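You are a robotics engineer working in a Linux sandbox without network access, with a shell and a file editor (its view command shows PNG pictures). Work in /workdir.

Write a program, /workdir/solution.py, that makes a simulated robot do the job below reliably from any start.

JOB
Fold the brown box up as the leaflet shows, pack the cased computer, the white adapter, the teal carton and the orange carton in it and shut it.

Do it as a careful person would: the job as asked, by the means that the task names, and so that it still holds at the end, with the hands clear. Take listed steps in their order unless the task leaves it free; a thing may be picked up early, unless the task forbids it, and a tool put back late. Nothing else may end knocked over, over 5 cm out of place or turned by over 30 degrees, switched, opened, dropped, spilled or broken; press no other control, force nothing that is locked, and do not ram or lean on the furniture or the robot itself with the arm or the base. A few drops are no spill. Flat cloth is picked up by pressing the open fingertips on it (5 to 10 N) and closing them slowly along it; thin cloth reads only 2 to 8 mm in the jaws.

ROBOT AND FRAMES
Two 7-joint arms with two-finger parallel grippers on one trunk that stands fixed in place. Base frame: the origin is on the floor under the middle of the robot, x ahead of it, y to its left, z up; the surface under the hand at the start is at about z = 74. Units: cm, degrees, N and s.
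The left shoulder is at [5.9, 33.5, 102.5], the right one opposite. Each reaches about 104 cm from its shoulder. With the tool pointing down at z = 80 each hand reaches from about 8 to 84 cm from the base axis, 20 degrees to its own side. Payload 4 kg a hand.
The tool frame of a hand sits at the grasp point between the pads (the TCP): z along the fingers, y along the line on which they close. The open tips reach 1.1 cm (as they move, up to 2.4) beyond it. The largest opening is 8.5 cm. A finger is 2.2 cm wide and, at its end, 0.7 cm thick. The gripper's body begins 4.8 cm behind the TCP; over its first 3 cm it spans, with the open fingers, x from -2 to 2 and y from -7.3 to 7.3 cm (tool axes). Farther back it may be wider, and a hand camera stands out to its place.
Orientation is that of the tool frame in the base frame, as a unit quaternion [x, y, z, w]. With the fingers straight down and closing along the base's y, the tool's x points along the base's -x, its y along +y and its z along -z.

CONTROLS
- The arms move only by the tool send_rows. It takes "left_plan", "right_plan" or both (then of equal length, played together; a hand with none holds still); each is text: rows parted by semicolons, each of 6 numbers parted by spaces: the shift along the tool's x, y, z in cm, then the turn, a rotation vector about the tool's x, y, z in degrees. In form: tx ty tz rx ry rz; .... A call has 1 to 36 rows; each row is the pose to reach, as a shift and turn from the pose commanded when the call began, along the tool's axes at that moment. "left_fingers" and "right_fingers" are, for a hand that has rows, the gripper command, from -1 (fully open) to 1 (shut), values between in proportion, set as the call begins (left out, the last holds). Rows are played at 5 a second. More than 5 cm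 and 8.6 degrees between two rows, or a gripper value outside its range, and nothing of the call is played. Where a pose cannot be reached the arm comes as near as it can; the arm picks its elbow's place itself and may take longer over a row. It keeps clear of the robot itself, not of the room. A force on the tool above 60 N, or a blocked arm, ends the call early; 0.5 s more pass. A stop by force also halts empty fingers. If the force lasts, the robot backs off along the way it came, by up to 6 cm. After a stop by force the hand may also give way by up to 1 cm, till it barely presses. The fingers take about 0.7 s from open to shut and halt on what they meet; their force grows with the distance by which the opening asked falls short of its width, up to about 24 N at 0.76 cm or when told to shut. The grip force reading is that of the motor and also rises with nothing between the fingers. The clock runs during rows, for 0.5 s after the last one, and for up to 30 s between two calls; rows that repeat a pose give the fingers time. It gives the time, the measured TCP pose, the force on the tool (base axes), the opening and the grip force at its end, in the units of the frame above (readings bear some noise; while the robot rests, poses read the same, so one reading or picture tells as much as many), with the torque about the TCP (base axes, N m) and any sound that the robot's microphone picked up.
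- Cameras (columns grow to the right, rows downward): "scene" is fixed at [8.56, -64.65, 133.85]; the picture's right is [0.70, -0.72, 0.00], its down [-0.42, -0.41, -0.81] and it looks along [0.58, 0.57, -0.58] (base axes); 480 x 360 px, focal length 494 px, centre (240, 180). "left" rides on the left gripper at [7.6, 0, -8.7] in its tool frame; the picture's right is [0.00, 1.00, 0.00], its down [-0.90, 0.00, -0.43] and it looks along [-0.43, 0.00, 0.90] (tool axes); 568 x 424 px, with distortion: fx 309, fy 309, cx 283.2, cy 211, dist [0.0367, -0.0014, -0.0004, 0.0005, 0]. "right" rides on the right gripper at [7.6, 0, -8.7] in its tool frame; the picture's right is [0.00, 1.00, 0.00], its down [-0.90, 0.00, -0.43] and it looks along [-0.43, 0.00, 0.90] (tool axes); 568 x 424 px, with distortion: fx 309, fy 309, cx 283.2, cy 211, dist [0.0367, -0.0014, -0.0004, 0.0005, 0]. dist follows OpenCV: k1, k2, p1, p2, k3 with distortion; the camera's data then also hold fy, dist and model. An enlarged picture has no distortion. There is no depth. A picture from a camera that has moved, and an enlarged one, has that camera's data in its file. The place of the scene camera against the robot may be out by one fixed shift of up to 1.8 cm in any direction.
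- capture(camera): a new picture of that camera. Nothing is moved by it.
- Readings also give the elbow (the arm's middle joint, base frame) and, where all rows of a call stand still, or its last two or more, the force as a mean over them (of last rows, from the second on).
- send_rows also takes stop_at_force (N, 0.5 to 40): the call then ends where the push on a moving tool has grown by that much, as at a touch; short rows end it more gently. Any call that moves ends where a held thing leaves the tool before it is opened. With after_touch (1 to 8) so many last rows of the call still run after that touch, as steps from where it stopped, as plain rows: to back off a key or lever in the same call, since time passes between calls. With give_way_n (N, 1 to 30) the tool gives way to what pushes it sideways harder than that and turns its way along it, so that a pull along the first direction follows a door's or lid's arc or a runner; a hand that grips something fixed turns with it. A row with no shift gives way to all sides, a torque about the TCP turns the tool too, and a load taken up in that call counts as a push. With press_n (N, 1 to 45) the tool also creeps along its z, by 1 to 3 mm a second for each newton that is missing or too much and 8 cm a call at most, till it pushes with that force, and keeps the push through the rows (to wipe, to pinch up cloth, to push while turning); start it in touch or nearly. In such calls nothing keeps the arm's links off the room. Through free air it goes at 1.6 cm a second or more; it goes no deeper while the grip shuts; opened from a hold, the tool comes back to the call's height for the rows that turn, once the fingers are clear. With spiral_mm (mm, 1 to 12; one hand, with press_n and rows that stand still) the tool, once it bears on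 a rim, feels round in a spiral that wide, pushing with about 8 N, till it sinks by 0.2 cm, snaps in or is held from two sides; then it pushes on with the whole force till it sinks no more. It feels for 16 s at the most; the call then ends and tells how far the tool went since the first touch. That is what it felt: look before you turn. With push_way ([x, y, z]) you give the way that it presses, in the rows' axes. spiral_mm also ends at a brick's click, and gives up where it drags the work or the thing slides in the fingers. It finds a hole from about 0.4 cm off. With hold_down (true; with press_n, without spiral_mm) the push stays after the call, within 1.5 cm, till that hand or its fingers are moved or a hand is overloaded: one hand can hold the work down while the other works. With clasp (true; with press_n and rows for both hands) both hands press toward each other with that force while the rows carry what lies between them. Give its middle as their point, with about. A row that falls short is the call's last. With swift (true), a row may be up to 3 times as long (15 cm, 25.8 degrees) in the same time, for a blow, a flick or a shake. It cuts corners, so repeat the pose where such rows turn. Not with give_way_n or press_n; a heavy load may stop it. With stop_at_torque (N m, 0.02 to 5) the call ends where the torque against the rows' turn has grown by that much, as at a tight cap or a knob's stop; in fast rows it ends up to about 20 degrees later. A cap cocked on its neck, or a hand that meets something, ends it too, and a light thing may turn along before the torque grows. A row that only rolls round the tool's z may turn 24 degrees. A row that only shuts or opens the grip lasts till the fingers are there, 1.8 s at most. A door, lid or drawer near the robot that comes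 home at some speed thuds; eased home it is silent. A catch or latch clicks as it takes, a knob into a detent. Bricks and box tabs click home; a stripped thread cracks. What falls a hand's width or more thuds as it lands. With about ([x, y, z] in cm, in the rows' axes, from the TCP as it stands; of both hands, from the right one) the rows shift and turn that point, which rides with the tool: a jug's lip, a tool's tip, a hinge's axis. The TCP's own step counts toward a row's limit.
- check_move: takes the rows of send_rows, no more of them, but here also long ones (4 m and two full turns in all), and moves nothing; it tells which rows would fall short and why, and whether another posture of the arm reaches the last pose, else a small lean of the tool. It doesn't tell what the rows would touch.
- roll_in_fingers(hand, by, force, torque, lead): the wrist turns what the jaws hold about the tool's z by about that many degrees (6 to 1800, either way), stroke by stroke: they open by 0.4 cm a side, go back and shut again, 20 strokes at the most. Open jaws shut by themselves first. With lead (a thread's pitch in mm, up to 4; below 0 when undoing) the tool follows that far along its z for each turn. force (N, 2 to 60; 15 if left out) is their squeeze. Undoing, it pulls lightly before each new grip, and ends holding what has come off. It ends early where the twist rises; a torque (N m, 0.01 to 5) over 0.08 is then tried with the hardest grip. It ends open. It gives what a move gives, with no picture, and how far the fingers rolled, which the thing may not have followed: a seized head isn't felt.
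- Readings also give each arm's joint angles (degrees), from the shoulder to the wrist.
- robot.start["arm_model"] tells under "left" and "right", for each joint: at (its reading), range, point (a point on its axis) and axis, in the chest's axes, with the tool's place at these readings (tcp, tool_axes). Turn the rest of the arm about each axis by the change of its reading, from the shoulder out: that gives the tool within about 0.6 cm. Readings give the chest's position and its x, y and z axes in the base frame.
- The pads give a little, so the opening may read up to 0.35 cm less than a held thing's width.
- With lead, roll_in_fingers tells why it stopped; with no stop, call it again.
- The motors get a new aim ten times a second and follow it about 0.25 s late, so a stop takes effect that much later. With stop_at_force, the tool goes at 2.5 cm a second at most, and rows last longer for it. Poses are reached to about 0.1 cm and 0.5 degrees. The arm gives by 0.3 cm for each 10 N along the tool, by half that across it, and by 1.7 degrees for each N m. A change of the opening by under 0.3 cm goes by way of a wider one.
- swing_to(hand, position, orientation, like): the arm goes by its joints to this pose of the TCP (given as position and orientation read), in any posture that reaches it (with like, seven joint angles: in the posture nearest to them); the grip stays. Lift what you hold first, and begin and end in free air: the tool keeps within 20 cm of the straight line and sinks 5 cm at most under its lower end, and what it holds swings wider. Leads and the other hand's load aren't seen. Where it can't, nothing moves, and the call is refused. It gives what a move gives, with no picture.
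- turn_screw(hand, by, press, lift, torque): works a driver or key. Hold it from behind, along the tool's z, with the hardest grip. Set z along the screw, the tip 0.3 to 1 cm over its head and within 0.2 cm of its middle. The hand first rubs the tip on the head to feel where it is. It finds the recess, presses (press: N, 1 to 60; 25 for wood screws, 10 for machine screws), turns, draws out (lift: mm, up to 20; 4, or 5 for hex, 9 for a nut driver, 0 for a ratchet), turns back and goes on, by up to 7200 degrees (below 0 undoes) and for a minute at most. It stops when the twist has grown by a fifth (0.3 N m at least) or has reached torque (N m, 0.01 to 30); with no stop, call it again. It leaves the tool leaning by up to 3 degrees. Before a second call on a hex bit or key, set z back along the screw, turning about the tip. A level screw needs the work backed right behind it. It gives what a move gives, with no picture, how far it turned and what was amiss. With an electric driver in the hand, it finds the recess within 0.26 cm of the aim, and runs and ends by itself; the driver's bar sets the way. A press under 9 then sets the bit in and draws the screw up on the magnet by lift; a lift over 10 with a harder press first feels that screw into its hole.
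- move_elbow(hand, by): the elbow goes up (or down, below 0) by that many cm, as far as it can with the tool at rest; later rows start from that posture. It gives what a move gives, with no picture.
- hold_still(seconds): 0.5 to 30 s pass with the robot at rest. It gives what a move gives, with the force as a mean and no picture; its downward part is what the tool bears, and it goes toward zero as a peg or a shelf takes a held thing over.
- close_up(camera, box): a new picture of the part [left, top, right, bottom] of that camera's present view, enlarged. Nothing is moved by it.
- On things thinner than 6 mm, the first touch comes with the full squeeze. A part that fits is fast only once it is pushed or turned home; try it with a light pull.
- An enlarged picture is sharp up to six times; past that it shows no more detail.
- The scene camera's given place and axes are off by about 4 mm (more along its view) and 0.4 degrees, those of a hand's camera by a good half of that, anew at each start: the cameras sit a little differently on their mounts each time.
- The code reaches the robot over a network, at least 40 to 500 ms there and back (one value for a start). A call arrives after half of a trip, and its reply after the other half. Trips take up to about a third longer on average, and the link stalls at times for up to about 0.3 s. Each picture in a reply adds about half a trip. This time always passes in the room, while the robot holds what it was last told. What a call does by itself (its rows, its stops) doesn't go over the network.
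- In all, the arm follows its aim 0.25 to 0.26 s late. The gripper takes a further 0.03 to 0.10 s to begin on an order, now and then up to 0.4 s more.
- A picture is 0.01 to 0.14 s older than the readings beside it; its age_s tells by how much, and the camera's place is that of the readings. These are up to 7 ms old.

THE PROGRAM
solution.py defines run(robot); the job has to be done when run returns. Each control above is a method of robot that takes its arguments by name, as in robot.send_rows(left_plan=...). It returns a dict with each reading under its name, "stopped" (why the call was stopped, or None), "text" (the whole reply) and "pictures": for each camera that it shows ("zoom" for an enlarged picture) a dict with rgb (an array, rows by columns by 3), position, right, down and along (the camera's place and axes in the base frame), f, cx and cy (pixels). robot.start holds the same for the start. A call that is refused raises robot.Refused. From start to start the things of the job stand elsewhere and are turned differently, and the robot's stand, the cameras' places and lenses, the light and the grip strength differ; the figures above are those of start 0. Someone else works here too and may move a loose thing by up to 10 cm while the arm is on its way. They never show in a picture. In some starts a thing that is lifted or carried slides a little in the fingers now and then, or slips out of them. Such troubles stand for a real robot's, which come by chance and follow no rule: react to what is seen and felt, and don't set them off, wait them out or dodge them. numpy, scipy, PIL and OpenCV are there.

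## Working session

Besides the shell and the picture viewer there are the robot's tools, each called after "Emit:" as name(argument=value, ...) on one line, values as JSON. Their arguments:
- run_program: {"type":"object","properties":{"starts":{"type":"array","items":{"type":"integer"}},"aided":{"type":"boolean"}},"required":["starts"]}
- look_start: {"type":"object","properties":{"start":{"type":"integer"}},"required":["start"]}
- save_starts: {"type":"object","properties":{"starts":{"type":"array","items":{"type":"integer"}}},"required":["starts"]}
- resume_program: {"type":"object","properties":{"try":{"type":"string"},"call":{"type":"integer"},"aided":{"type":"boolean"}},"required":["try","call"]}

Start 0 reads:
clock: 0.0
left_position: [48.51, 24.51, 100.88]
left_orientation: [0.0, 1.0, 0.0, 0.0]
left_ft_force: [0.3, 0.1, 0.7]
left_wrist_torque: [0.0, -0.03, -0.01]
left_opening: 8.52
left_grasp_force: 0.1
left_joint angles: [-8.2, 21.5, -27.5, 89.6, 10.3, 71.4, 159.1]
left_elbow: [20.97, 35.68, 141.98]
right_position: [51.78, -16.52, 97.77]
right_orientation: [0.0, 1.0, 0.0, 0.0]
right_ft_force: [0.2, 0.3, -0.3]
right_wrist_torque: [0.03, 0.02, 0.03]
right_opening: 8.5
right_grasp_force: 0.2
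right_joint angles: [-6.0, 33.8, -43.2, 82.5, 23.5, 73.0, 140.7]
right_elbow: [28.79, -36.14, 137.7]
chest position: [-0.0, 0.01, 102.49]
chest axes: [[1.0, 0.0004, 0.0], [-0.0004, 1.0, 0.0], [0.0, 0.0, 1.0]]
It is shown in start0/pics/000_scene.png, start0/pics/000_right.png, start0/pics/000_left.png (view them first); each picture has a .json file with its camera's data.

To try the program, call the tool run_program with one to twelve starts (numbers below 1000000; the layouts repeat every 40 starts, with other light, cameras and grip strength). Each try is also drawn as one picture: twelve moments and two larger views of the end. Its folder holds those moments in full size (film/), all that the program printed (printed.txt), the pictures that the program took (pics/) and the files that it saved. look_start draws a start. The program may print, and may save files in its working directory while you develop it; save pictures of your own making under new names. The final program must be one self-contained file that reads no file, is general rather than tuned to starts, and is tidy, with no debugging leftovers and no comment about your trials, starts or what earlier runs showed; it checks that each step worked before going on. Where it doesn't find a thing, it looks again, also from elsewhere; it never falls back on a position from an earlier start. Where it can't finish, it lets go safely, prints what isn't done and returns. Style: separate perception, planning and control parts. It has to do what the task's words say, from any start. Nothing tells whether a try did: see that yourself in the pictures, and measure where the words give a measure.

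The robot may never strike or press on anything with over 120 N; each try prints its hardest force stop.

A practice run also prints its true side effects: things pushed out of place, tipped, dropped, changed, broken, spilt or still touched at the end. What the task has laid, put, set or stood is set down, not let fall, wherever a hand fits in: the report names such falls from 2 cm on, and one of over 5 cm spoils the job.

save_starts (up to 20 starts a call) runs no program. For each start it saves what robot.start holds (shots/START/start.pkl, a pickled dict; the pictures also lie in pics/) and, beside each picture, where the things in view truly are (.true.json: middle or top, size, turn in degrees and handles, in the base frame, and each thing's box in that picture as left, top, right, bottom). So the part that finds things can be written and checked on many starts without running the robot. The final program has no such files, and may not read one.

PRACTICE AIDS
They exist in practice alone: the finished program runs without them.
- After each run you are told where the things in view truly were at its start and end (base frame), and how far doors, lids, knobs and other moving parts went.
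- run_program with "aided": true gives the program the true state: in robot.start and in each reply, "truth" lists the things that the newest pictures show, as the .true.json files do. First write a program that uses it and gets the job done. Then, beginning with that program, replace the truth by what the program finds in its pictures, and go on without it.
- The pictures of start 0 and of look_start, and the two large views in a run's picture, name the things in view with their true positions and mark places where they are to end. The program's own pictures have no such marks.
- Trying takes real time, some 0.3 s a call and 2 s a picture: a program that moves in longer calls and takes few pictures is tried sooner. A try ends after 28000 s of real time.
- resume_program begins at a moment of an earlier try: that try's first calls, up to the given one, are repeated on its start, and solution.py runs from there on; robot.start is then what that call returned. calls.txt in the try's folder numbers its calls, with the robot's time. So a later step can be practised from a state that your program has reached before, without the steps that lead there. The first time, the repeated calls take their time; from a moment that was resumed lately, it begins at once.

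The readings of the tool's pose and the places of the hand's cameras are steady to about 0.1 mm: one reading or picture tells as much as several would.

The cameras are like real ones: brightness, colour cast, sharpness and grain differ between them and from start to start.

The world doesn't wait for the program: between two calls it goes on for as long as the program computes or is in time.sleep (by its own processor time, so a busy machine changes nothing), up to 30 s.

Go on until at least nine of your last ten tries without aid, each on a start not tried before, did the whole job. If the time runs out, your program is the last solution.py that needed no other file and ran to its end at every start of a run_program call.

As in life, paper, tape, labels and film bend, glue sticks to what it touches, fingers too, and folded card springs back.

```bash
cd /workdir; ls -laR . | head -50; cat start0/pics/*.json; nproc; free -g; python3 -c "import numpy, scipy, cv2, PIL, sys; print(sys.version, numpy.__version__, scipy.__version__, cv2.__version__, PIL.__version__)"
```

```text
.:
total 16
drwxr-xr-x  4 agent agent 4096 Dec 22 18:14 .
drwxr-xr-x 22 root  root  4096 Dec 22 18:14 ..
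drwxr-xr-x  2 agent agent 4096 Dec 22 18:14 pics
drwxr-xr-x  3 agent agent 4096 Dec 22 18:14 start0

./pics:
total 8
drwxr-xr-x 2 agent agent 4096 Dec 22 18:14 .
drwxr-xr-x 4 agent agent 4096 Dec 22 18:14 ..

./start0:
total 12
drwxr-xr-x 3 agent agent 4096 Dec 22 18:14 .
drwxr-xr-x 4 agent agent 4096 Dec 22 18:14 ..
drwxr-xr-x 2 agent agent 4096 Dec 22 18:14 pics

./start0/pics:
total 888
drwxr-xr-x 2 agent agent   4096 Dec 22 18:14 .
drwxr-xr-x 3 agent agent   4096 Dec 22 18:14 ..
-rw-r--r-- 1 agent agent    272 Jan  1  1970 000_left.json
-rw-r--r-- 1 agent agent 283956 Jan  1  1970 000_left.png
-rw-r--r-- 1 agent agent    273 Jan  1  1970 000_right.json
-rw-r--r-- 1 agent agent 314574 Jan  1  1970 000_right.png
-rw-r--r-- 1 agent agent    196 Jan  1  1970 000_scene.json
-rw-r--r-- 1 agent agent 283317 Jan  1  1970 000_scene.png
{"position": [40.91, 24.48, 109.57], "right": [0.0001, 1.0, 0.0004], "down": [0.9028, -0.0003, 0.4301], "along": [0.4301, 0.0003, -0.9028], "f": 309.0, "cx": 283.2, "cy": 211.0, "fy": 309.0, "dist": [0.0367, -0.0014, -0.0004, 0.0005, 0], "model": "radial", "age_s": 0.038}{"position": [44.07, -16.68, 106.52], "right": [0.0002, 1.0, 0.0004], "down": [0.9028, -0.0004, 0.4302], "along": [0.4302, 0.0003, -0.9028], "f": 309.0, "cx": 283.2, "cy": 211.0, "fy": 309.0, "dist": [0.0367, -0.0014, -0.0004, 0.0005, 0], "model": "radial", "age_s": 0.048}{"position": [8.56, -64.65, 133.85], "right": [0.6977, -0.7164, 0.0], "down": [-0.4163, -0.4054, -0.8139], "along": [0.5831, 0.5678, -0.5811], "f": 494.5, "cx": 240.0, "cy": 180.0, "age_s": 0.047}2
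               total        used        free      shared  buff/cache   available
Mem:               3           0           3           0           0           3
Swap:              0           0           0
3.13.15 (main, Aug  5 2026, 12:25:43) [GCC 15.3.0] 2.3.5 1.16.1 4.12.0 12.3.0
```

View /workdir/start0/pics/000_scene.png

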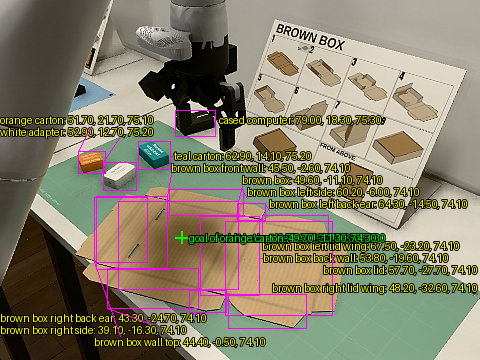

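View /workdir/start0/pics/000_right.png

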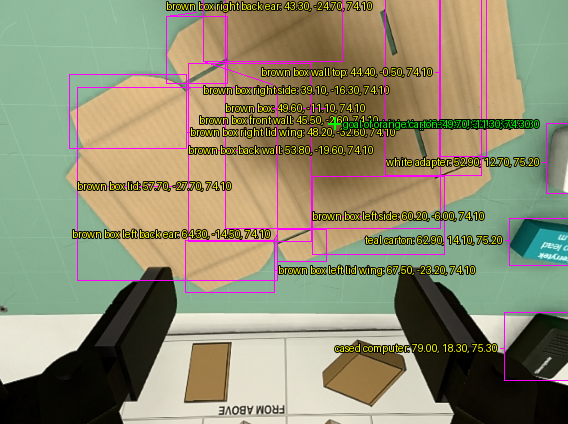

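View /workdir/start0/pics/000_left.png

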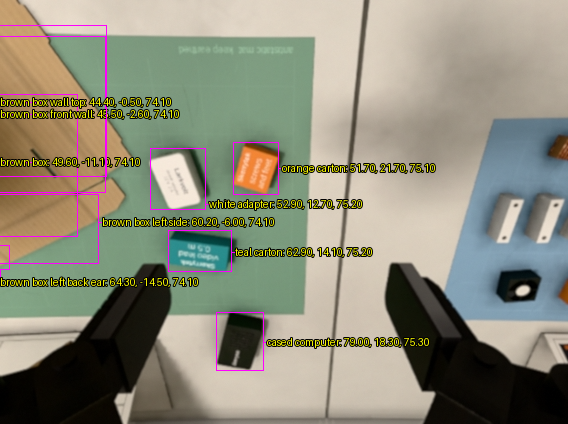

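Emit:
save_starts(starts=[0,1,2,3,4,5,6,7,8,9,10,11,12,13,14,15,16,17,18,19])

```text
shots/0: start.pkl, pics/000_scene.true.json, pics/000_right.true.json, pics/000_left.true.json
shots/1: start.pkl, pics/000_scene.true.json, pics/000_right.true.json, pics/000_left.true.json
shots/2: start.pkl, pics/000_scene.true.json, pics/000_right.true.json, pics/000_left.true.json
shots/3: start.pkl, pics/000_scene.true.json, pics/000_right.true.json, pics/000_left.true.json
shots/4: start.pkl, pics/000_scene.true.json, pics/000_right.true.json, pics/000_left.true.json
shots/5: start.pkl, pics/000_scene.true.json, pics/000_right.true.json, pics/000_left.true.json
shots/6: start.pkl, pics/000_scene.true.json, pics/000_right.true.json, pics/000_left.true.json
shots/7: start.pkl, pics/000_scene.true.json, pics/000_right.true.json, pics/000_left.true.json
shots/8: start.pkl, pics/000_scene.true.json, pics/000_right.true.json, pics/000_left.true.json
shots/9: start.pkl, pics/000_scene.true.json, pics/000_right.true.json, pics/000_left.true.json
shots/10: start.pkl, pics/000_scene.true.json, pics/000_right.true.json, pics/000_left.true.json
shots/11: start.pkl, pics/000_scene.true.json, pics/000_right.true.json, pics/000_left.true.json
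shots/12: start.pkl, pics/000_scene.true.json, pics/000_right.true.json, pics/000_left.true.json
shots/13: start.pkl, pics/000_scene.true.json, pics/000_right.true.json, pics/000_left.true.json
shots/14: start.pkl, pics/000_scene.true.json, pics/000_right.true.json, pics/000_left.true.json
shots/15: start.pkl, pics/000_scene.true.json, pics/000_right.true.json, pics/000_left.true.json
shots/16: start.pkl, pics/000_scene.true.json, pics/000_right.true.json, pics/000_left.true.json
shots/17: start.pkl, pics/000_scene.true.json, pics/000_right.true.json, pics/000_left.true.json
shots/18: start.pkl, pics/000_scene.true.json, pics/000_right.true.json, pics/000_left.true.json
shots/19: start.pkl, pics/000_scene.true.json, pics/000_right.true.json, pics/000_left.true.json
```

```bash
cd /workdir; ls -R shots/0; python3 - <<'E'
import pickle, json, numpy as np
s=pickle.load(open('shots/0/start.pkl','rb'))
for k,v in s.items():
    if k=='pictures':
        for c,p in v.items(): print(c,{a:(b.shape if hasattr(b,'shape') else b) for a,b in p.items()})
    else: print(k,v)
for c in ['scene','right','left']:
    print(c)
    d=json.load(open(f'shots/0/pics/000_{c}.true.json'))
    print(json.dumps(d))
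E
```

```text
shots/0:
pics
start.pkl

shots/0/pics:
000_left.json
000_left.png
000_left.true.json
000_right.json
000_right.png
000_right.true.json
000_scene.json
000_scene.png
000_scene.true.json
stopped None
text clock: 0.0
left_position: [48.51, 24.51, 100.88]
left_orientation: [0.0, 1.0, 0.0, 0.0]
left_ft_force: [0.3, 0.1, 0.7]
left_wrist_torque: [0.0, -0.03, -0.01]
left_opening: 8.52
left_grasp_force: 0.1
left_joint angles: [-8.2, 21.5, -27.5, 89.6, 10.3, 71.4, 159.1]
left_elbow: [20.97, 35.68, 141.98]
right_position: [51.78, -16.52, 97.77]
right_orientation: [0.0, 1.0, 0.0, 0.0]
right_ft_force: [0.2, 0.3, -0.3]
right_wrist_torque: [0.03, 0.02, 0.03]
right_opening: 8.5
right_grasp_force: 0.2
right_joint angles: [-6.0, 33.8, -43.2, 82.5, 23.5, 73.0, 140.7]
right_elbow: [28.79, -36.14, 137.7]
chest position: [-0.0, 0.01, 102.49]
chest axes: [[1.0, 0.0004, 0.0], [-0.0004, 1.0, 0.0], [0.0, 0.0, 1.0]]
clock 0.0
left_position [48.51, 24.51, 100.88]
left_orientation [0.0, 1.0, 0.0, 0.0]
left_ft_force [0.3, 0.1, 0.7]
left_wrist_torque [0.0, -0.03, -0.01]
left_opening 8.52
left_grasp_force 0.1
left_joint angles [-8.2, 21.5, -27.5, 89.6, 10.3, 71.4, 159.1]
left_elbow [20.97, 35.68, 141.98]
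right_position [51.78, -16.52, 97.77]
right_orientation [0.0, 1.0, 0.0, 0.0]
right_ft_force [0.2, 0.3, -0.3]
right_wrist_torque [0.03, 0.02, 0.03]
right_opening 8.5
right_grasp_force 0.2
right_joint angles [-6.0, 33.8, -43.2, 82.5, 23.5, 73.0, 140.7]
right_elbow [28.79, -36.14, 137.7]
chest position [-0.0, 0.01, 102.49]
chest axes [[1.0, 0.0004, 0.0], [-0.0004, 1.0, 0.0], [0.0, 0.0, 1.0]]
scene {'position': (3,), 'right': (3,), 'down': (3,), 'along': (3,), 'f': 494.5, 'cx': 240.0, 'cy': 180.0, 'age_s': 0.047, 'rgb': (360, 480, 3)}
right {'position': (3,), 'right': (3,), 'down': (3,), 'along': (3,), 'f': 309.0, 'cx': 283.2, 'cy': 211.0, 'fy': 309.0, 'dist': (5,), 'model': 'radial', 'age_s': 0.048, 'rgb': (424, 568, 3)}
left {'position': (3,), 'right': (3,), 'down': (3,), 'along': (3,), 'f': 309.0, 'cx': 283.2, 'cy': 211.0, 'fy': 309.0, 'dist': (5,), 'model': 'radial', 'age_s': 0.038, 'rgb': (424, 568, 3)}
arm_model {'left': {'at': [-8.22, 21.46, -27.48, 89.65, 10.26, 71.4, 159.06], 'range': [[-175.0, 175.0], [-126.0, 126.0], [-175.0, 175.0], [2.0, 145.0], [-175.0, 175.0], [-117.0, 117.0], [-175.0, 175.0]], 'point': [[6.0, 33.0, -12.84], [5.92, 33.53, 0.0], [13.45, 35.26, 19.58], [20.87, 35.76, 39.27], [39.14, 28.11, 32.73], [48.51, 24.51, 29.36], [48.51, 24.5, 12.61]], 'axis': [[0.0, 0.0, -1.0], [-0.143, 0.9897, 0.0], [0.362, 0.0523, 0.9307], [0.2983, 0.9394, -0.1688], [0.8854, -0.3384, -0.3187], [0.357, 0.9341, 0.0], [0.0003, -0.0001, -1.0]], 'slides': [False, False, False, False, False, False, False], 'tcp': [48.51, 24.49, -1.59], 'tool_axes': [[-1.0, -0.0005, -0.0003], [-0.0005, 1.0, -0.0001], [0.0003, -0.0001, -1.0]]}, 'right': {'at': [-5.98, 33.77, -43.22, 82.5, 23.46, 72.96, 140.75], 'range': [[-175.0, 175.0], [-126.0, 126.0], [-175.0, 175.0], [2.0, 145.0], [-175.0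, 175.0], [-117.0, 117.0], [-175.0, 175.0]], 'point': [[6.0, -33.0, -12.84], [5.94, -33.53, 0.0], [17.51, -35.39, 17.49], [28.83, -36.1, 35.22], [43.94, -22.99, 29.35], [51.77, -16.57, 26.25], [51.76, -16.55, 9.5]], 'axis': [[0.0, 0.0, 1.0], [0.1041, 0.9946, 0.0], [-0.5529, 0.0579, -0.8313], [-0.4903, 0.784, 0.3807], [-0.7402, -0.6052, 0.293], [-0.633, 0.7742, 0.0], [0.0, 0.0, 1.0]], 'slides': [False, False, False, False, False, False, False], 'tcp': [51.76, -16.55, -4.7], 'tool_axes': [[-1.0, -0.0003, 0.0], [-0.0003, 1.0, 0.0], [0.0, 0.0, -1.0]]}}
scene
{"time_s": 0.0, "things": [{"name": "brown box", "centre": [49.6, -11.1, 74.1], "size": [19.3, 14.8, 0.3], "yaw": -154.0, "tilt": 0, "foot_top_z": [74.0, 74.3], "box": [118, 201, 238, 289]}, {"name": "cased computer", "centre": [79.0, 18.3, 75.3], "size": [8.4, 5.4, 2.7], "yaw": 165.0, "tilt": 0, "foot_top_z": [74.0, 76.7], "box": [175, 110, 215, 136]}, {"name": "brown box inside", "top": [49.7, -11.3, 74.3], "size": [16.6, 11.1], "yaw": -154.0}, {"name": "white adapter", "centre": [52.9, 12.7, 75.2], "size": [6.2, 4.0, 2.5], "yaw": 13.0, "tilt": 0, "foot_top_z": [74.0, 76.5], "box": [103, 162, 136, 190]}, {"name": "teal carton", "centre": [62.9, 14.1, 75.2], "size": [7.4, 3.8, 2.4], "yaw": -100.0, "tilt": 0, "foot_top_z": [74.0, 76.4], "box": [138, 141, 170, 169]}, {"name": "orange carton", "centre": [51.7, 21.7, 75.1], "size": [4.6, 4.0, 2.2], "yaw": 161.0, "tilt": 0, "foot_top_z": [74.0, 76.2], "box": [78, 151, 105, 173]}, {"name": "brown box back wall", "centre": [53.8, -19.6, 74.1], "moves": "turns", "axis": [-0.9, -0.44, 0.0], "pivot": [52.9, -17.8, 74.1], "now": -0.0, "shut_open": [90.0, 0.0], "box": [200, 216, 259, 295]}, {"name": "brown box right back ear", "centre": [43.3, -24.7, 74.1], "handles": [[44.4, -26.1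, 74.1]], "moves": "turns", "axis": [-0.9, -0.44, 0.0], "pivot": [42.1, -22.6, 74.1], "now": 0.0, "shut_open": [90.0, 0.0], "box": [189, 290, 226, 312]}, {"name": "brown box lid", "centre": [57.7, -27.7, 74.1], "moves": "turns", "axis": [-0.9, -0.44, 0.0], "pivot": [54.7, -21.5, 74.1], "now": 0.0, "shut_open": [90.0, 0.0], "box": [225, 221, 332, 315]}, {"name": "brown box left back ear", "centre": [64.3, -14.5, 74.1], "handles": [[64.3, -16.4, 74.1]], "moves": "turns", "axis": [-0.9, -0.44, 0.0], "pivot": [63.3, -12.3, 74.1], "now": 0.0, "shut_open": [90.0, 0.0], "box": [237, 203, 265, 220]}, {"name": "brown box right side", "centre": [39.1, -16.3, 74.1], "moves": "turns", "axis": [-0.44, 0.9, 0.0], "pivot": [41.0, -15.4, 74.1], "now": 0.0, "shut_open": [90.0, 0.0], "box": [107, 268, 198, 308]}, {"name": "brown box left side", "centre": [60.2, -6.0, 74.1], "moves": "turns", "axis": [0.44, -0.9, 0.0], "pivot": [58.3, -6.9, 74.1], "now": 0.0, "shut_open": [90.0, 0.0], "box": [169, 189, 243, 215]}, {"name": "brown box front wall", "centre": [45.5, -2.6, 74.1], "moves": "turns", "axis": [0.9, 0.44, 0.0], "pivot": [46.4, -4.5, 74.1], "now": -0.0, "shut_open": [90.0, 0.0], "box": [96, 196, 167, 269]}, {"name": "brown box right lid wing", "centre": [48.2, -32.6, 74.1], "handles": [[47.7, -33.9, 74.1]], "moves": "turns", "axis": [-0.44, 0.9, 0.0], "pivot": [49.4, -31.7, 74.1], "now": 0.0, "shut_open": [90.0, 0.0], "box": [228, 294, 306, 328]}, {"name": "brown box left lid wing", "centre": [67.5, -23.2, 74.1], "handles": [[68.7, -23.6, 74.1]], "moves": "turns", "axis": [0.44, -0.9, 0.0], "pivot": [66.0, -23.7, 74.1], "now": 0.0, "shut_open": [90.0, 0.0], "box": [262, 215, 328, 235]}, {"name": "brown box wall top", "centre": [44.4, -0.5, 74.1], "moves": "turns", "axis": [0.9, 0.44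, 0.0], "pivot": [44.6, -0.8, 74.1], "now": -0.0, "shut_open": [90.0, 0.0], "box": [94, 197, 147, 262]}]}
right
{"time_s": 0.0, "things": [{"name": "brown box", "centre": [49.6, -11.1, 74.1], "size": [19.3, 14.8, 0.3], "yaw": -154.0, "tilt": 0, "foot_top_z": [74.0, 74.3], "box": [225, -6, 440, 228]}, {"name": "cased computer", "centre": [79.0, 18.3, 75.3], "size": [8.4, 5.4, 2.7], "yaw": 165.0, "tilt": 0, "foot_top_z": [74.0, 76.7], "box": [504, 312, 579, 380]}, {"name": "brown box inside", "top": [49.7, -11.3, 74.3], "size": [16.6, 11.1], "yaw": -154.0}, {"name": "white adapter", "centre": [52.9, 12.7, 75.2], "size": [6.2, 4.0, 2.5], "yaw": 13.0, "tilt": 0, "foot_top_z": [74.0, 76.5], "box": [546, 123, 577, 193]}, {"name": "teal carton", "centre": [62.9, 14.1, 75.2], "size": [7.4, 3.8, 2.4], "yaw": -100.0, "tilt": 0, "foot_top_z": [74.0, 76.4], "box": [509, 218, 577, 265]}, {"name": "orange carton", "centre": [51.7, 21.7, 75.1], "size": [4.6, 4.0, 2.2], "yaw": 161.0, "tilt": 0, "foot_top_z": [74.0, 76.2]}, {"name": "brown box back wall", "centre": [53.8, -19.6, 74.1], "moves": "turns", "axis": [-0.9, -0.44, 0.0], "pivot": [52.9, -17.8, 74.1], "now": -0.0, "shut_open": [90.0, 0.0], "box": [188, 63, 311, 241]}, {"name": "brown box right back ear", "centre": [43.3, -24.7, 74.1], "handles": [[44.4, -26.1, 74.1]], "moves": "turns", "axis": [-0.9, -0.44, 0.0], "pivot": [42.1, -22.6, 74.1], "now": 0.0, "shut_open": [90.0, 0.0], "box": [166, 16, 227, 83]}, {"name": "brown box lid", "centre": [57.7, -27.7, 74.1], "moves": "turns", "axis": [-0.9, -0.44, 0.0], "pivot": [54.7, -21.5, 74.1], "now": 0.0, "shut_open": [90.0, 0.0], "box": [77, 87, 277, 280]}, {"name": "brown box left back ear", "centre": [64.3, -14.5, 74.1], "handles": [[64.3, -16.4, 74.1]], "moves": "turns", "axis": [-0.9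, -0.44, 0.0], "pivot": [63.3, -12.3, 74.1], "now": 0.0, "shut_open": [90.0, 0.0], "box": [277, 229, 326, 261]}, {"name": "brown box right side", "centre": [39.1, -16.3, 74.1], "moves": "turns", "axis": [-0.44, 0.9, 0.0], "pivot": [41.0, -15.4, 74.1], "now": 0.0, "shut_open": [90.0, 0.0], "box": [203, -4, 342, 61]}, {"name": "brown box left side", "centre": [60.2, -6.0, 74.1], "moves": "turns", "axis": [0.44, -0.9, 0.0], "pivot": [58.3, -6.9, 74.1], "now": 0.0, "shut_open": [90.0, 0.0], "box": [312, 176, 444, 254]}, {"name": "brown box front wall", "centre": [45.5, -2.6, 74.1], "moves": "turns", "axis": [0.9, 0.44, 0.0], "pivot": [46.4, -4.5, 74.1], "now": -0.0, "shut_open": [90.0, 0.0], "box": [385, -7, 481, 175]}, {"name": "brown box right lid wing", "centre": [48.2, -32.6, 74.1], "handles": [[47.7, -33.9, 74.1]], "moves": "turns", "axis": [-0.44, 0.9, 0.0], "pivot": [49.4, -31.7, 74.1], "now": 0.0, "shut_open": [90.0, 0.0], "box": [69, 74, 186, 148]}, {"name": "brown box left lid wing", "centre": [67.5, -23.2, 74.1], "handles": [[68.7, -23.6, 74.1]], "moves": "turns", "axis": [0.44, -0.9, 0.0], "pivot": [66.0, -23.7, 74.1], "now": 0.0, "shut_open": [90.0, 0.0], "box": [185, 240, 274, 292]}, {"name": "brown box wall top", "centre": [44.4, -0.5, 74.1], "moves": "turns", "axis": [0.9, 0.44, 0.0], "pivot": [44.6, -0.8, 74.1], "now": -0.0, "shut_open": [90.0, 0.0], "box": [439, -7, 486, 156]}]}
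left
{"time_s": 0.0, "things": [{"name": "brown box", "centre": [49.6, -11.1, 74.1], "size": [19.3, 14.8, 0.3], "yaw": -154.0, "tilt": 0, "foot_top_z": [74.0, 74.3], "box": [-11, 94, 77, 236]}, {"name": "cased computer", "centre": [79.0, 18.3, 75.3], "size": [8.4, 5.4, 2.7], "yaw": 165.0, "tilt": 0, "foot_top_z": [74.0, 76.7], "box": [216, 312, 263, 370]}, {"name": "brown box inside", "top": [49.7, -11.3, 74.3], "size": [16.6, 11.1], "yaw": -154.0}, {"name": "white adapter", "centre": [52.9, 12.7, 75.2], "size": [6.2, 4.0, 2.5], "yaw": 13.0, "tilt": 0, "foot_top_z": [74.0, 76.5], "box": [150, 148, 205, 209]}, {"name": "teal carton", "centre": [62.9, 14.1, 75.2], "size": [7.4, 3.8, 2.4], "yaw": -100.0, "tilt": 0, "foot_top_z": [74.0, 76.4], "box": [168, 230, 231, 271]}, {"name": "orange carton", "centre": [51.7, 21.7, 75.1], "size": [4.6, 4.0, 2.2], "yaw": 161.0, "tilt": 0, "foot_top_z": [74.0, 76.2], "box": [233, 142, 278, 194]}, {"name": "brown box back wall", "centre": [53.8, -19.6, 74.1], "moves": "turns", "axis": [-0.9, -0.44, 0.0], "pivot": [52.9, -17.8, 74.1], "now": -0.0, "shut_open": [90.0, 0.0]}, {"name": "brown box right back ear", "centre": [43.3, -24.7, 74.1], "handles": [[44.4, -26.1, 74.1]], "moves": "turns", "axis": [-0.9, -0.44, 0.0], "pivot": [42.1, -22.6, 74.1], "now": 0.0, "shut_open": [90.0, 0.0]}, {"name": "brown box lid", "centre": [57.7, -27.7, 74.1], "moves": "turns", "axis": [-0.9, -0.44, 0.0], "pivot": [54.7, -21.5, 74.1], "now": 0.0, "shut_open": [90.0, 0.0]}, {"name": "brown box left back ear", "centre": [64.3, -14.5, 74.1], "handles": [[64.3, -16.4, 74.1]], "moves": "turns", "axis": [-0.9, -0.44, 0.0], "pivot": [63.3, -12.3, 74.1], "now": 0.0, "shut_open": [90.0, 0.0], "box": [-10, 245, 9, 269]}, {"name": "brown box right side", "centre": [39.1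, -16.3, 74.1], "moves": "turns", "axis": [-0.44, 0.9, 0.0], "pivot": [41.0, -15.4, 74.1], "now": 0.0, "shut_open": [90.0, 0.0]}, {"name": "brown box left side", "centre": [60.2, -6.0, 74.1], "moves": "turns", "axis": [0.44, -0.9, 0.0], "pivot": [58.3, -6.9, 74.1], "now": 0.0, "shut_open": [90.0, 0.0], "box": [-10, 194, 98, 263]}, {"name": "brown box front wall", "centre": [45.5, -2.6, 74.1], "moves": "turns", "axis": [0.9, 0.44, 0.0], "pivot": [46.4, -4.5, 74.1], "now": -0.0, "shut_open": [90.0, 0.0], "box": [-12, 36, 105, 192]}, {"name": "brown box right lid wing", "centre": [48.2, -32.6, 74.1], "handles": [[47.7, -33.9, 74.1]], "moves": "turns", "axis": [-0.44, 0.9, 0.0], "pivot": [49.4, -31.7, 74.1], "now": 0.0, "shut_open": [90.0, 0.0]}, {"name": "brown box left lid wing", "centre": [67.5, -23.2, 74.1], "handles": [[68.7, -23.6, 74.1]], "moves": "turns", "axis": [0.44, -0.9, 0.0], "pivot": [66.0, -23.7, 74.1], "now": 0.0, "shut_open": [90.0, 0.0]}, {"name": "brown box wall top", "centre": [44.4, -0.5, 74.1], "moves": "turns", "axis": [0.9, 0.44, 0.0], "pivot": [44.6, -0.8, 74.1], "now": -0.0, "shut_open": [90.0, 0.0], "box": [-13, 25, 106, 176]}]}
```

Emit:
save_starts(starts=[20,21,22,23,24,25,26,27,28,29,30,31,32,33,34,35,36,37,38,39])

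```text
shots/20: start.pkl, pics/000_scene.true.json, pics/000_right.true.json, pics/000_left.true.json
shots/21: start.pkl, pics/000_scene.true.json, pics/000_right.true.json, pics/000_left.true.json
shots/22: start.pkl, pics/000_scene.true.json, pics/000_right.true.json, pics/000_left.true.json
shots/23: start.pkl, pics/000_scene.true.json, pics/000_right.true.json, pics/000_left.true.json
shots/24: start.pkl, pics/000_scene.true.json, pics/000_right.true.json, pics/000_left.true.json
shots/25: start.pkl, pics/000_scene.true.json, pics/000_right.true.json, pics/000_left.true.json
shots/26: start.pkl, pics/000_scene.true.json, pics/000_right.true.json, pics/000_left.true.json
shots/27: start.pkl, pics/000_scene.true.json, pics/000_right.true.json, pics/000_left.true.json
shots/28: start.pkl, pics/000_scene.true.json, pics/000_right.true.json, pics/000_left.true.json
shots/29: start.pkl, pics/000_scene.true.json, pics/000_right.true.json, pics/000_left.true.json
shots/30: start.pkl, pics/000_scene.true.json, pics/000_right.true.json, pics/000_left.true.json
shots/31: start.pkl, pics/000_scene.true.json, pics/000_right.true.json, pics/000_left.true.json
shots/32: start.pkl, pics/000_scene.true.json, pics/000_right.true.json, pics/000_left.true.json
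shots/33: start.pkl, pics/000_scene.true.json, pics/000_right.true.json, pics/000_left.true.json
shots/34: start.pkl, pics/000_scene.true.json, pics/000_right.true.json, pics/000_left.true.json
shots/35: start.pkl, pics/000_scene.true.json, pics/000_right.true.json, pics/000_left.true.json
shots/36: start.pkl, pics/000_scene.true.json, pics/000_right.true.json, pics/000_left.true.json
shots/37: start.pkl, pics/000_scene.true.json, pics/000_right.true.json, pics/000_left.true.json
shots/38: start.pkl, pics/000_scene.true.json, pics/000_right.true.json, pics/000_left.true.json
shots/39: start.pkl, pics/000_scene.true.json, pics/000_right.true.json, pics/000_left.true.json
```

```bash
cd /workdir; mkdir -p dev; python3 - <<'E'
import pickle, json, numpy as np, cv2
from PIL import Image
for g in range(4):
    ims=[]
    for i in range(g*10,g*10+10):
        s=pickle.load(open(f'shots/{i}/start.pkl','rb'))
        im=s['pictures']['scene']['rgb'].copy()
        cv2.putText(im,str(i),(5,25),0,0.8,(255,0,0),2)
        ims.append(im)
    ims+= [np.zeros_like(ims[0])]*2
    Image.fromarray(np.vstack([np.hstack(ims[r*4:r*4+4]) for r in range(3)])).save(f'dev/m{g}.png')
for i in range(40):
    T={}
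    for c in ['scene','right','left']:
        for t in json.load(open(f'shots/{i}/pics/000_{c}.true.json'))['things']: T[t['name']]=t
    s=pickle.load(open(f'shots/{i}/start.pkl','rb'))
    o=f"{i} "
    for n in ['brown box','brown box inside','cased computer','white adapter','teal carton','orange carton']:
        t=T.get(n)
        if t is None: o+=' | none'; continue
        if n=='brown box inside': o+=f" in{t['size']}"; continue
        o+=f" | {t['centre'][0]:.0f},{t['centre'][1]:.0f} {t['size']} {t['yaw']:.0f}".replace(', ',' ')
    print(o, T['brown box']['foot_top_z'][0], [n for n in T if not n.startswith('brown') and n not in ['cased computer','white adapter','teal carton','orange carton']])
E
cat > solution.py <<'E'
def run(robot):
    robot.close_up(camera="scene", box=[250,10,470,175])
    robot.close_up(camera="scene", box=[260,30,360,105])
    robot.close_up(camera="scene", box=[350,50,460,132])
    robot.close_up(camera="scene", box=[240,80,350,162])
    robot.close_up(camera="scene", box=[340,110,450,192])
    robot.close_up(camera="scene", box=[70,150,350,360])
    robot.close_up(camera="right", box=[50,0,300,187])
    robot.close_up(camera="right", box=[290,0,540,187])
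    robot.close_up(camera="right", box=[50,120,300,307])
    robot.close_up(camera="right", box=[290,120,540,307])
E
```

```text
0  | 50,-11 [19.3 14.8 0.3] -154 in[16.6, 11.1] | 79,18 [8.4 5.4 2.7] 165 | 53,13 [6.2 4.0 2.5] 13 | 63,14 [7.4 3.8 2.4] -100 | 52,22 [4.6 4.0 2.2] 161 74.0 []
1  | 62,-23 [19.3 14.8 0.3] -176 in[16.6, 11.1] | 75,1 [8.4 5.4 2.7] -25 | 56,4 [6.2 4.0 2.5] 49 | 75,11 [7.4 3.8 2.4] 141 | 65,5 [4.6 4.0 2.2] 157 74.0 []
2  | 63,-24 [19.3 14.8 0.3] 176 in[16.6, 11.1] | 73,4 [8.4 5.4 2.7] -69 | 58,-4 [6.2 4.0 2.5] -171 | 76,17 [7.4 3.8 2.4] -173 | 63,14 [4.6 4.0 2.2] -83 74.0 []
3  | 54,-26 [19.3 14.8 0.3] -176 in[16.6, 11.1] | 61,6 [8.4 5.4 2.7] -116 | 48,-3 [6.2 4.0 2.5] -98 | 83,5 [7.4 3.8 2.4] -147 | 46,6 [4.6 4.0 2.2] 71 74.0 []
4  | 58,-4 [19.3 14.8 0.3] -164 in[16.6, 11.1] | 60,34 [8.4 5.4 2.7] -98 | 43,26 [6.2 4.0 2.5] 131 | 66,24 [7.4 3.8 2.4] -174 | 52,19 [4.6 4.0 2.2] -3 74.0 ['white spacer']
5  | 61,-4 [19.3 14.8 0.3] 175 in[16.6, 11.1] | 77,28 [8.4 5.4 2.7] 100 | 56,22 [6.2 4.0 2.5] -131 | 62,35 [7.4 3.8 2.4] -1 | 64,17 [4.6 4.0 2.2] -99 74.0 []
6  | 62,-20 [19.3 14.8 0.3] -169 in[16.6, 11.1] | 72,4 [8.4 5.4 2.7] 152 | 58,7 [6.2 4.0 2.5] -101 | 83,8 [7.4 3.8 2.4] -160 | 56,16 [4.6 4.0 2.2] -44 74.0 []
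7  | 50,-24 [19.3 14.8 0.3] 159 in[16.6, 11.1] | 43,0 [8.4 5.4 2.7] 67 | 70,12 [6.2 4.0 2.5] 128 | 53,7 [7.4 3.8 2.4] -73 | 60,-4 [4.6 4.0 2.2] -124 74.0 []
8  | 58,-7 [19.3 14.8 0.3] 167 in[16.6, 11.1] | 68,15 [8.4 5.4 2.7] -22 | 52,17 [6.2 4.0 2.5] -130 | 68,26 [7.4 3.8 2.4] -53 | 54,26 [4.6 4.0 2.2] -129 74.0 []
9  | 55,-25 [19.3 14.8 0.3] 146 in[16.6, 11.1] | 68,3 [8.4 5.4 2.7] 153 | 58,1 [6.2 4.0 2.5] 131 | 81,9 [7.4 3.8 2.4] 11 | 63,15 [4.6 4.0 2.2] -98 74.0 []
10  | 58,-19 [19.3 14.8 0.3] 160 in[16.6, 11.1] | 60,5 [8.4 5.4 2.7] -49 | 48,2 [6.2 4.0 2.5] 175 | 78,16 [7.4 3.8 2.4] -33 | 46,12 [4.6 4.0 2.2] -163 74.0 []
11  | 55,-17 [19.3 14.8 0.3] 174 in[16.6, 11.1] | 43,9 [8.4 5.4 2.7] 68 | 59,19 [6.2 4.0 2.5] -29 | 43,21 [7.4 3.8 2.4] -31 | 55,5 [4.6 4.0 2.2] -87 74.0 ['white spacer']
12  | 54,-11 [19.3 14.8 0.3] 172 in[16.6, 11.1] | 57,26 [8.4 5.4 2.7] 83 | 59,13 [6.2 4.0 2.5] -31 | 76,17 [7.4 3.8 2.4] -123 | 71,7 [4.6 4.0 2.2] 93 74.0 []
13  | 59,-6 [19.3 14.8 0.3] 140 in[16.6, 11.1] | 60,22 [8.4 5.4 2.7] -168 | 61,34 [6.2 4.0 2.5] 176 | 74,18 [7.4 3.8 2.4] 138 | 82,22 [4.6 4.0 2.2] 86 74.0 []
14  | 56,-4 [19.3 14.8 0.3] 152 in[16.6, 11.1] | 62,23 [8.4 5.4 2.7] 123 | 69,13 [6.2 4.0 2.5] 88 | 70,35 [7.4 3.8 2.4] -104 | 60,36 [4.6 4.0 2.2] -142 74.0 []
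15  | 54,-8 [19.3 14.8 0.3] -168 in[16.6, 11.1] | 72,13 [8.4 5.4 2.7] -172 | 52,18 [6.2 4.0 2.5] 101 | 81,24 [7.4 3.8 2.4] -120 | 70,26 [4.6 4.0 2.2] 15 74.0 []
16  | 62,-7 [19.3 14.8 0.3] 172 in[16.6, 11.1] | 64,16 [8.4 5.4 2.7] -142 | 46,30 [6.2 4.0 2.5] 163 | 64,28 [7.4 3.8 2.4] 76 | 44,17 [4.6 4.0 2.2] -52 74.0 ['white spacer', 'copper heat sink']
17  | 56,-18 [19.3 14.8 0.3] -164 in[16.6, 11.1] | 66,5 [8.4 5.4 2.7] 178 | 46,5 [6.2 4.0 2.5] 41 | 57,20 [7.4 3.8 2.4] 180 | 42,14 [4.6 4.0 2.2] 109 74.0 []
18  | 63,-27 [19.3 14.8 0.3] -160 in[16.6, 11.1] | 77,6 [8.4 5.4 2.7] 149 | 66,7 [6.2 4.0 2.5] -141 | 76,16 [7.4 3.8 2.4] -140 | 68,17 [4.6 4.0 2.2] 101 74.0 []
19  | 50,-18 [19.3 14.8 0.3] -178 in[16.6, 11.1] | 66,3 [8.4 5.4 2.7] 14 | 57,22 [6.2 4.0 2.5] 76 | 73,13 [7.4 3.8 2.4] 64 | 46,3 [4.6 4.0 2.2] -163 74.0 []
20  | 52,-10 [19.3 14.8 0.3] -180 in[16.6, 11.1] | 43,36 [8.4 5.4 2.7] 173 | 51,24 [6.2 4.0 2.5] -89 | 67,23 [7.4 3.8 2.4] 113 | 53,12 [4.6 4.0 2.2] -20 74.0 []
21  | 52,-10 [19.3 14.8 0.3] 168 in[16.6, 11.1] | 50,31 [8.4 5.4 2.7] -4 | 55,16 [6.2 4.0 2.5] 161 | 60,26 [7.4 3.8 2.4] 11 | 41,15 [4.6 4.0 2.2] -75 74.0 ['white spacer']
22  | 60,-17 [19.3 14.8 0.3] 156 in[16.6, 11.1] | 48,22 [8.4 5.4 2.7] -13 | 75,14 [6.2 4.0 2.5] -87 | 69,5 [7.4 3.8 2.4] 106 | 48,13 [4.6 4.0 2.2] 153 74.0 []
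23  | 64,-1 [19.3 14.8 0.3] 174 in[16.6, 11.1] | 82,22 [8.4 5.4 2.7] -20 | 88,32 [6.2 4.0 2.5] 8 | 72,27 [7.4 3.8 2.4] -109 | 62,23 [4.6 4.0 2.2] -80 74.0 []
24  | 63,-4 [19.3 14.8 0.3] 173 in[16.6, 11.1] | 69,18 [8.4 5.4 2.7] -72 | 54,18 [6.2 4.0 2.5] -18 | 83,28 [7.4 3.8 2.4] -159 | 60,26 [4.6 4.0 2.2] 126 74.0 []
25  | 62,-8 [19.3 14.8 0.3] -155 in[16.6, 11.1] | 74,18 [8.4 5.4 2.7] 8 | 53,24 [6.2 4.0 2.5] -65 | 60,15 [7.4 3.8 2.4] 22 | 64,28 [4.6 4.0 2.2] 23 74.0 []
26  | 62,-21 [19.3 14.8 0.3] -180 in[16.6, 11.1] | 58,14 [8.4 5.4 2.7] 41 | 53,4 [6.2 4.0 2.5] -139 | 75,17 [7.4 3.8 2.4] -74 | 44,13 [4.6 4.0 2.2] -18 74.0 []
27  | 51,-18 [19.3 14.8 0.3] 177 in[16.6, 11.1] | 45,11 [8.4 5.4 2.7] 16 | 73,18 [6.2 4.0 2.5] 124 | 61,8 [7.4 3.8 2.4] 102 | 52,2 [4.6 4.0 2.2] 65 74.0 []
28  | 53,-18 [19.3 14.8 0.3] 143 in[16.6, 11.1] | 60,9 [8.4 5.4 2.7] -24 | 42,7 [6.2 4.0 2.5] 100 | 71,17 [7.4 3.8 2.4] 84 | 50,16 [4.6 4.0 2.2] 157 74.0 []
29  | 56,-16 [19.3 14.8 0.3] 156 in[16.6, 11.1] | 66,15 [8.4 5.4 2.7] -48 | 55,16 [6.2 4.0 2.5] -28 | 73,27 [7.4 3.8 2.4] 172 | 46,6 [4.6 4.0 2.2] 37 74.0 []
30  | 55,-14 [19.3 14.8 0.3] -176 in[16.6, 11.1] | 60,7 [8.4 5.4 2.7] -12 | 60,16 [6.2 4.0 2.5] 57 | 80,1 [7.4 3.8 2.4] 141 | 49,10 [4.6 4.0 2.2] -89 74.0 []
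31  | 55,-12 [19.3 14.8 0.3] 168 in[16.6, 11.1] | 60,18 [8.4 5.4 2.7] -17 | 49,12 [6.2 4.0 2.5] -20 | 77,29 [7.4 3.8 2.4] -157 | 53,28 [4.6 4.0 2.2] -132 74.0 ['white spacer']
32  | 56,-19 [19.3 14.8 0.3] -178 in[16.6, 11.1] | 60,6 [8.4 5.4 2.7] -6 | 49,12 [6.2 4.0 2.5] 168 | 44,21 [7.4 3.8 2.4] -41 | 75,8 [4.6 4.0 2.2] -142 74.0 []
33  | 62,-19 [19.3 14.8 0.3] 169 in[16.6, 11.1] | 80,-2 [8.4 5.4 2.7] -63 | 62,1 [6.2 4.0 2.5] -9 | 76,12 [7.4 3.8 2.4] 144 | 63,10 [4.6 4.0 2.2] 173 74.0 []
34  | 55,-12 [19.3 14.8 0.3] -151 in[16.6, 11.1] | 50,12 [8.4 5.4 2.7] 106 | 59,20 [6.2 4.0 2.5] 69 | 58,31 [7.4 3.8 2.4] -41 | 47,25 [4.6 4.0 2.2] 115 74.0 []
35  | 62,-10 [19.3 14.8 0.3] 179 in[16.6, 11.1] | 58,28 [8.4 5.4 2.7] 68 | 62,16 [6.2 4.0 2.5] -106 | 72,22 [7.4 3.8 2.4] -69 | 47,22 [4.6 4.0 2.2] 34 74.0 ['white spacer', 'copper heat sink']
36  | 65,-24 [19.3 14.8 0.3] -159 in[16.6, 11.1] | 69,8 [8.4 5.4 2.7] -158 | 56,14 [6.2 4.0 2.5] -108 | 79,-4 [7.4 3.8 2.4] 66 | 69,-2 [4.6 4.0 2.2] 103 74.0 []
37  | 52,-10 [19.3 14.8 0.3] -171 in[16.6, 11.1] | 78,21 [8.4 5.4 2.7] 63 | 51,17 [6.2 4.0 2.5] -11 | 66,30 [7.4 3.8 2.4] -51 | 43,18 [4.6 4.0 2.2] -65 74.0 []
38  | 64,-22 [19.3 14.8 0.3] 162 in[16.6, 11.1] | 74,-2 [8.4 5.4 2.7] -23 | 52,1 [6.2 4.0 2.5] -24 | 62,8 [7.4 3.8 2.4] 10 | 74,9 [4.6 4.0 2.2] 151 74.0 []
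39  | 51,-20 [19.3 14.8 0.3] -159 in[16.6, 11.1] | 56,18 [8.4 5.4 2.7] 102 | 68,26 [6.2 4.0 2.5] -174 | 48,7 [7.4 3.8 2.4] -130 | 72,16 [4.6 4.0 2.2] 70 74.0 []
```

Emit:
run_program(starts=[0], aided=true)

```text
start 0: the program ran to its end; ended at 5 s after 10 calls; force stops 0; side effects: none; picture: runs/003_start0/film.png
truly, at the start (base frame, cm): brown box middle [49.6, -11.1, 74.1], turned -154.0 degrees; cased computer middle [79.0, 18.3, 75.3], turned 165.0 degrees; brown box inside top [49.7, -11.3, 74.3], turned -154.0 degrees; white adapter middle [52.9, 12.7, 75.2], turned 13.0 degrees; teal carton middle [62.9, 14.1, 75.2], turned -100.0 degrees; orange carton middle [51.7, 21.7, 75.1], turned 161.0 degrees; brown box back wall middle [53.8, -19.6, 74.1], turned to -0.0 degrees (shut 90.0, open 0.0); brown box right back ear middle [43.3, -24.7, 74.1], turned to 0.0 degrees (shut 90.0, open 0.0); brown box lid middle [57.7, -27.7, 74.1], turned to 0.0 degrees (shut 90.0, open 0.0); brown box left back ear middle [64.3, -14.5, 74.1], turned to 0.0 degrees (shut 90.0, open 0.0); brown box right side middle [39.1, -16.3, 74.1], turned to 0.0 degrees (shut 90.0, open 0.0); brown box left side middle [60.2, -6.0, 74.1], turned to 0.0 degrees (shut 90.0, open 0.0); brown box front wall middle [45.5, -2.6, 74.1], turned to -0.0 degrees (shut 90.0, open 0.0); brown box right lid wing middle [48.2, -32.6, 74.1], turned to 0.0 degrees (shut 90.0, open 0.0); brown box left lid wing middle [67.5, -23.2, 74.1], turned to 0.0 degrees (shut 90.0, open 0.0); brown box wall top middle [44.4, -0.5, 74.1], turned to -0.0 degrees (shut 90.0, open 0.0)
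truly, at the end (base frame, cm): brown box middle [49.6, -11.1, 74.1], turned -154.0 degrees; cased computer middle [79.0, 18.3, 75.3], turned 165.0 degrees; brown box inside top [49.7, -11.3, 74.3], turned -154.0 degrees; white adapter middle [52.9, 12.7, 75.2], turned 13.0 degrees; teal carton middle [62.9, 14.1, 75.2], turned -100.0 degrees; orange carton middle [51.7, 21.7, 75.1], turned 161.0 degrees; brown box back wall middle [53.8, -19.6, 74.1], turned to -0.0 degrees (shut 90.0, open 0.0); brown box right back ear middle [43.3, -24.7, 74.1], turned to 0.0 degrees (shut 90.0, open 0.0); brown box lid middle [57.7, -27.7, 74.1], turned to 0.0 degrees (shut 90.0, open 0.0); brown box right side middle [39.1, -16.3, 74.1], turned to 0.0 degrees (shut 90.0, open 0.0); brown box left back ear middle [64.3, -14.5, 74.1], turned to 0.0 degrees (shut 90.0, open 0.0); brown box left side middle [60.2, -6.0, 74.1], turned to 0.0 degrees (shut 90.0, open 0.0); brown box front wall middle [45.5, -2.6, 74.1], turned to -0.0 degrees (shut 90.0, open 0.0); brown box right lid wing middle [48.2, -32.6, 74.1], turned to 0.0 degrees (shut 90.0, open 0.0); brown box left lid wing middle [67.5, -23.2, 74.1], turned to 0.0 degrees (shut 90.0, open 0.0); brown box wall top middle [44.4, -0.5, 74.1], turned to -0.0 degrees (shut 90.0, open 0.0)
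truly, parts that move: brown box back wall turns from 90 (shut) to 0 (open) degrees: -0 at the start, -0 to -0 on the way, -0 at the end; brown box right back ear turns from 90 (shut) to 0 (open) degrees: 0 at the start, 0 to 0 on the way, 0 at the end; brown box lid turns from 90 (shut) to 0 (open) degrees: 0 at the start, 0 to 0 on the way, 0 at the end; brown box left back ear turns from 90 (shut) to 0 (open) degrees: 0 at the start, 0 to 0 on the way, 0 at the end; brown box right side turns from 90 (shut) to 0 (open) degrees: 0 at the start, 0 to 0 on the way, 0 at the end; brown box left side turns from 90 (shut) to 0 (open) degrees: 0 at the start, 0 to 0 on the way, 0 at the end; brown box front wall turns from 90 (shut) to 0 (open) degrees: -0 at the start, -0 to -0 on the way, -0 at the end; brown box right lid wing turns from 90 (shut) to 0 (open) degrees: 0 at the start, 0 to 0 on the way, 0 at the end
```

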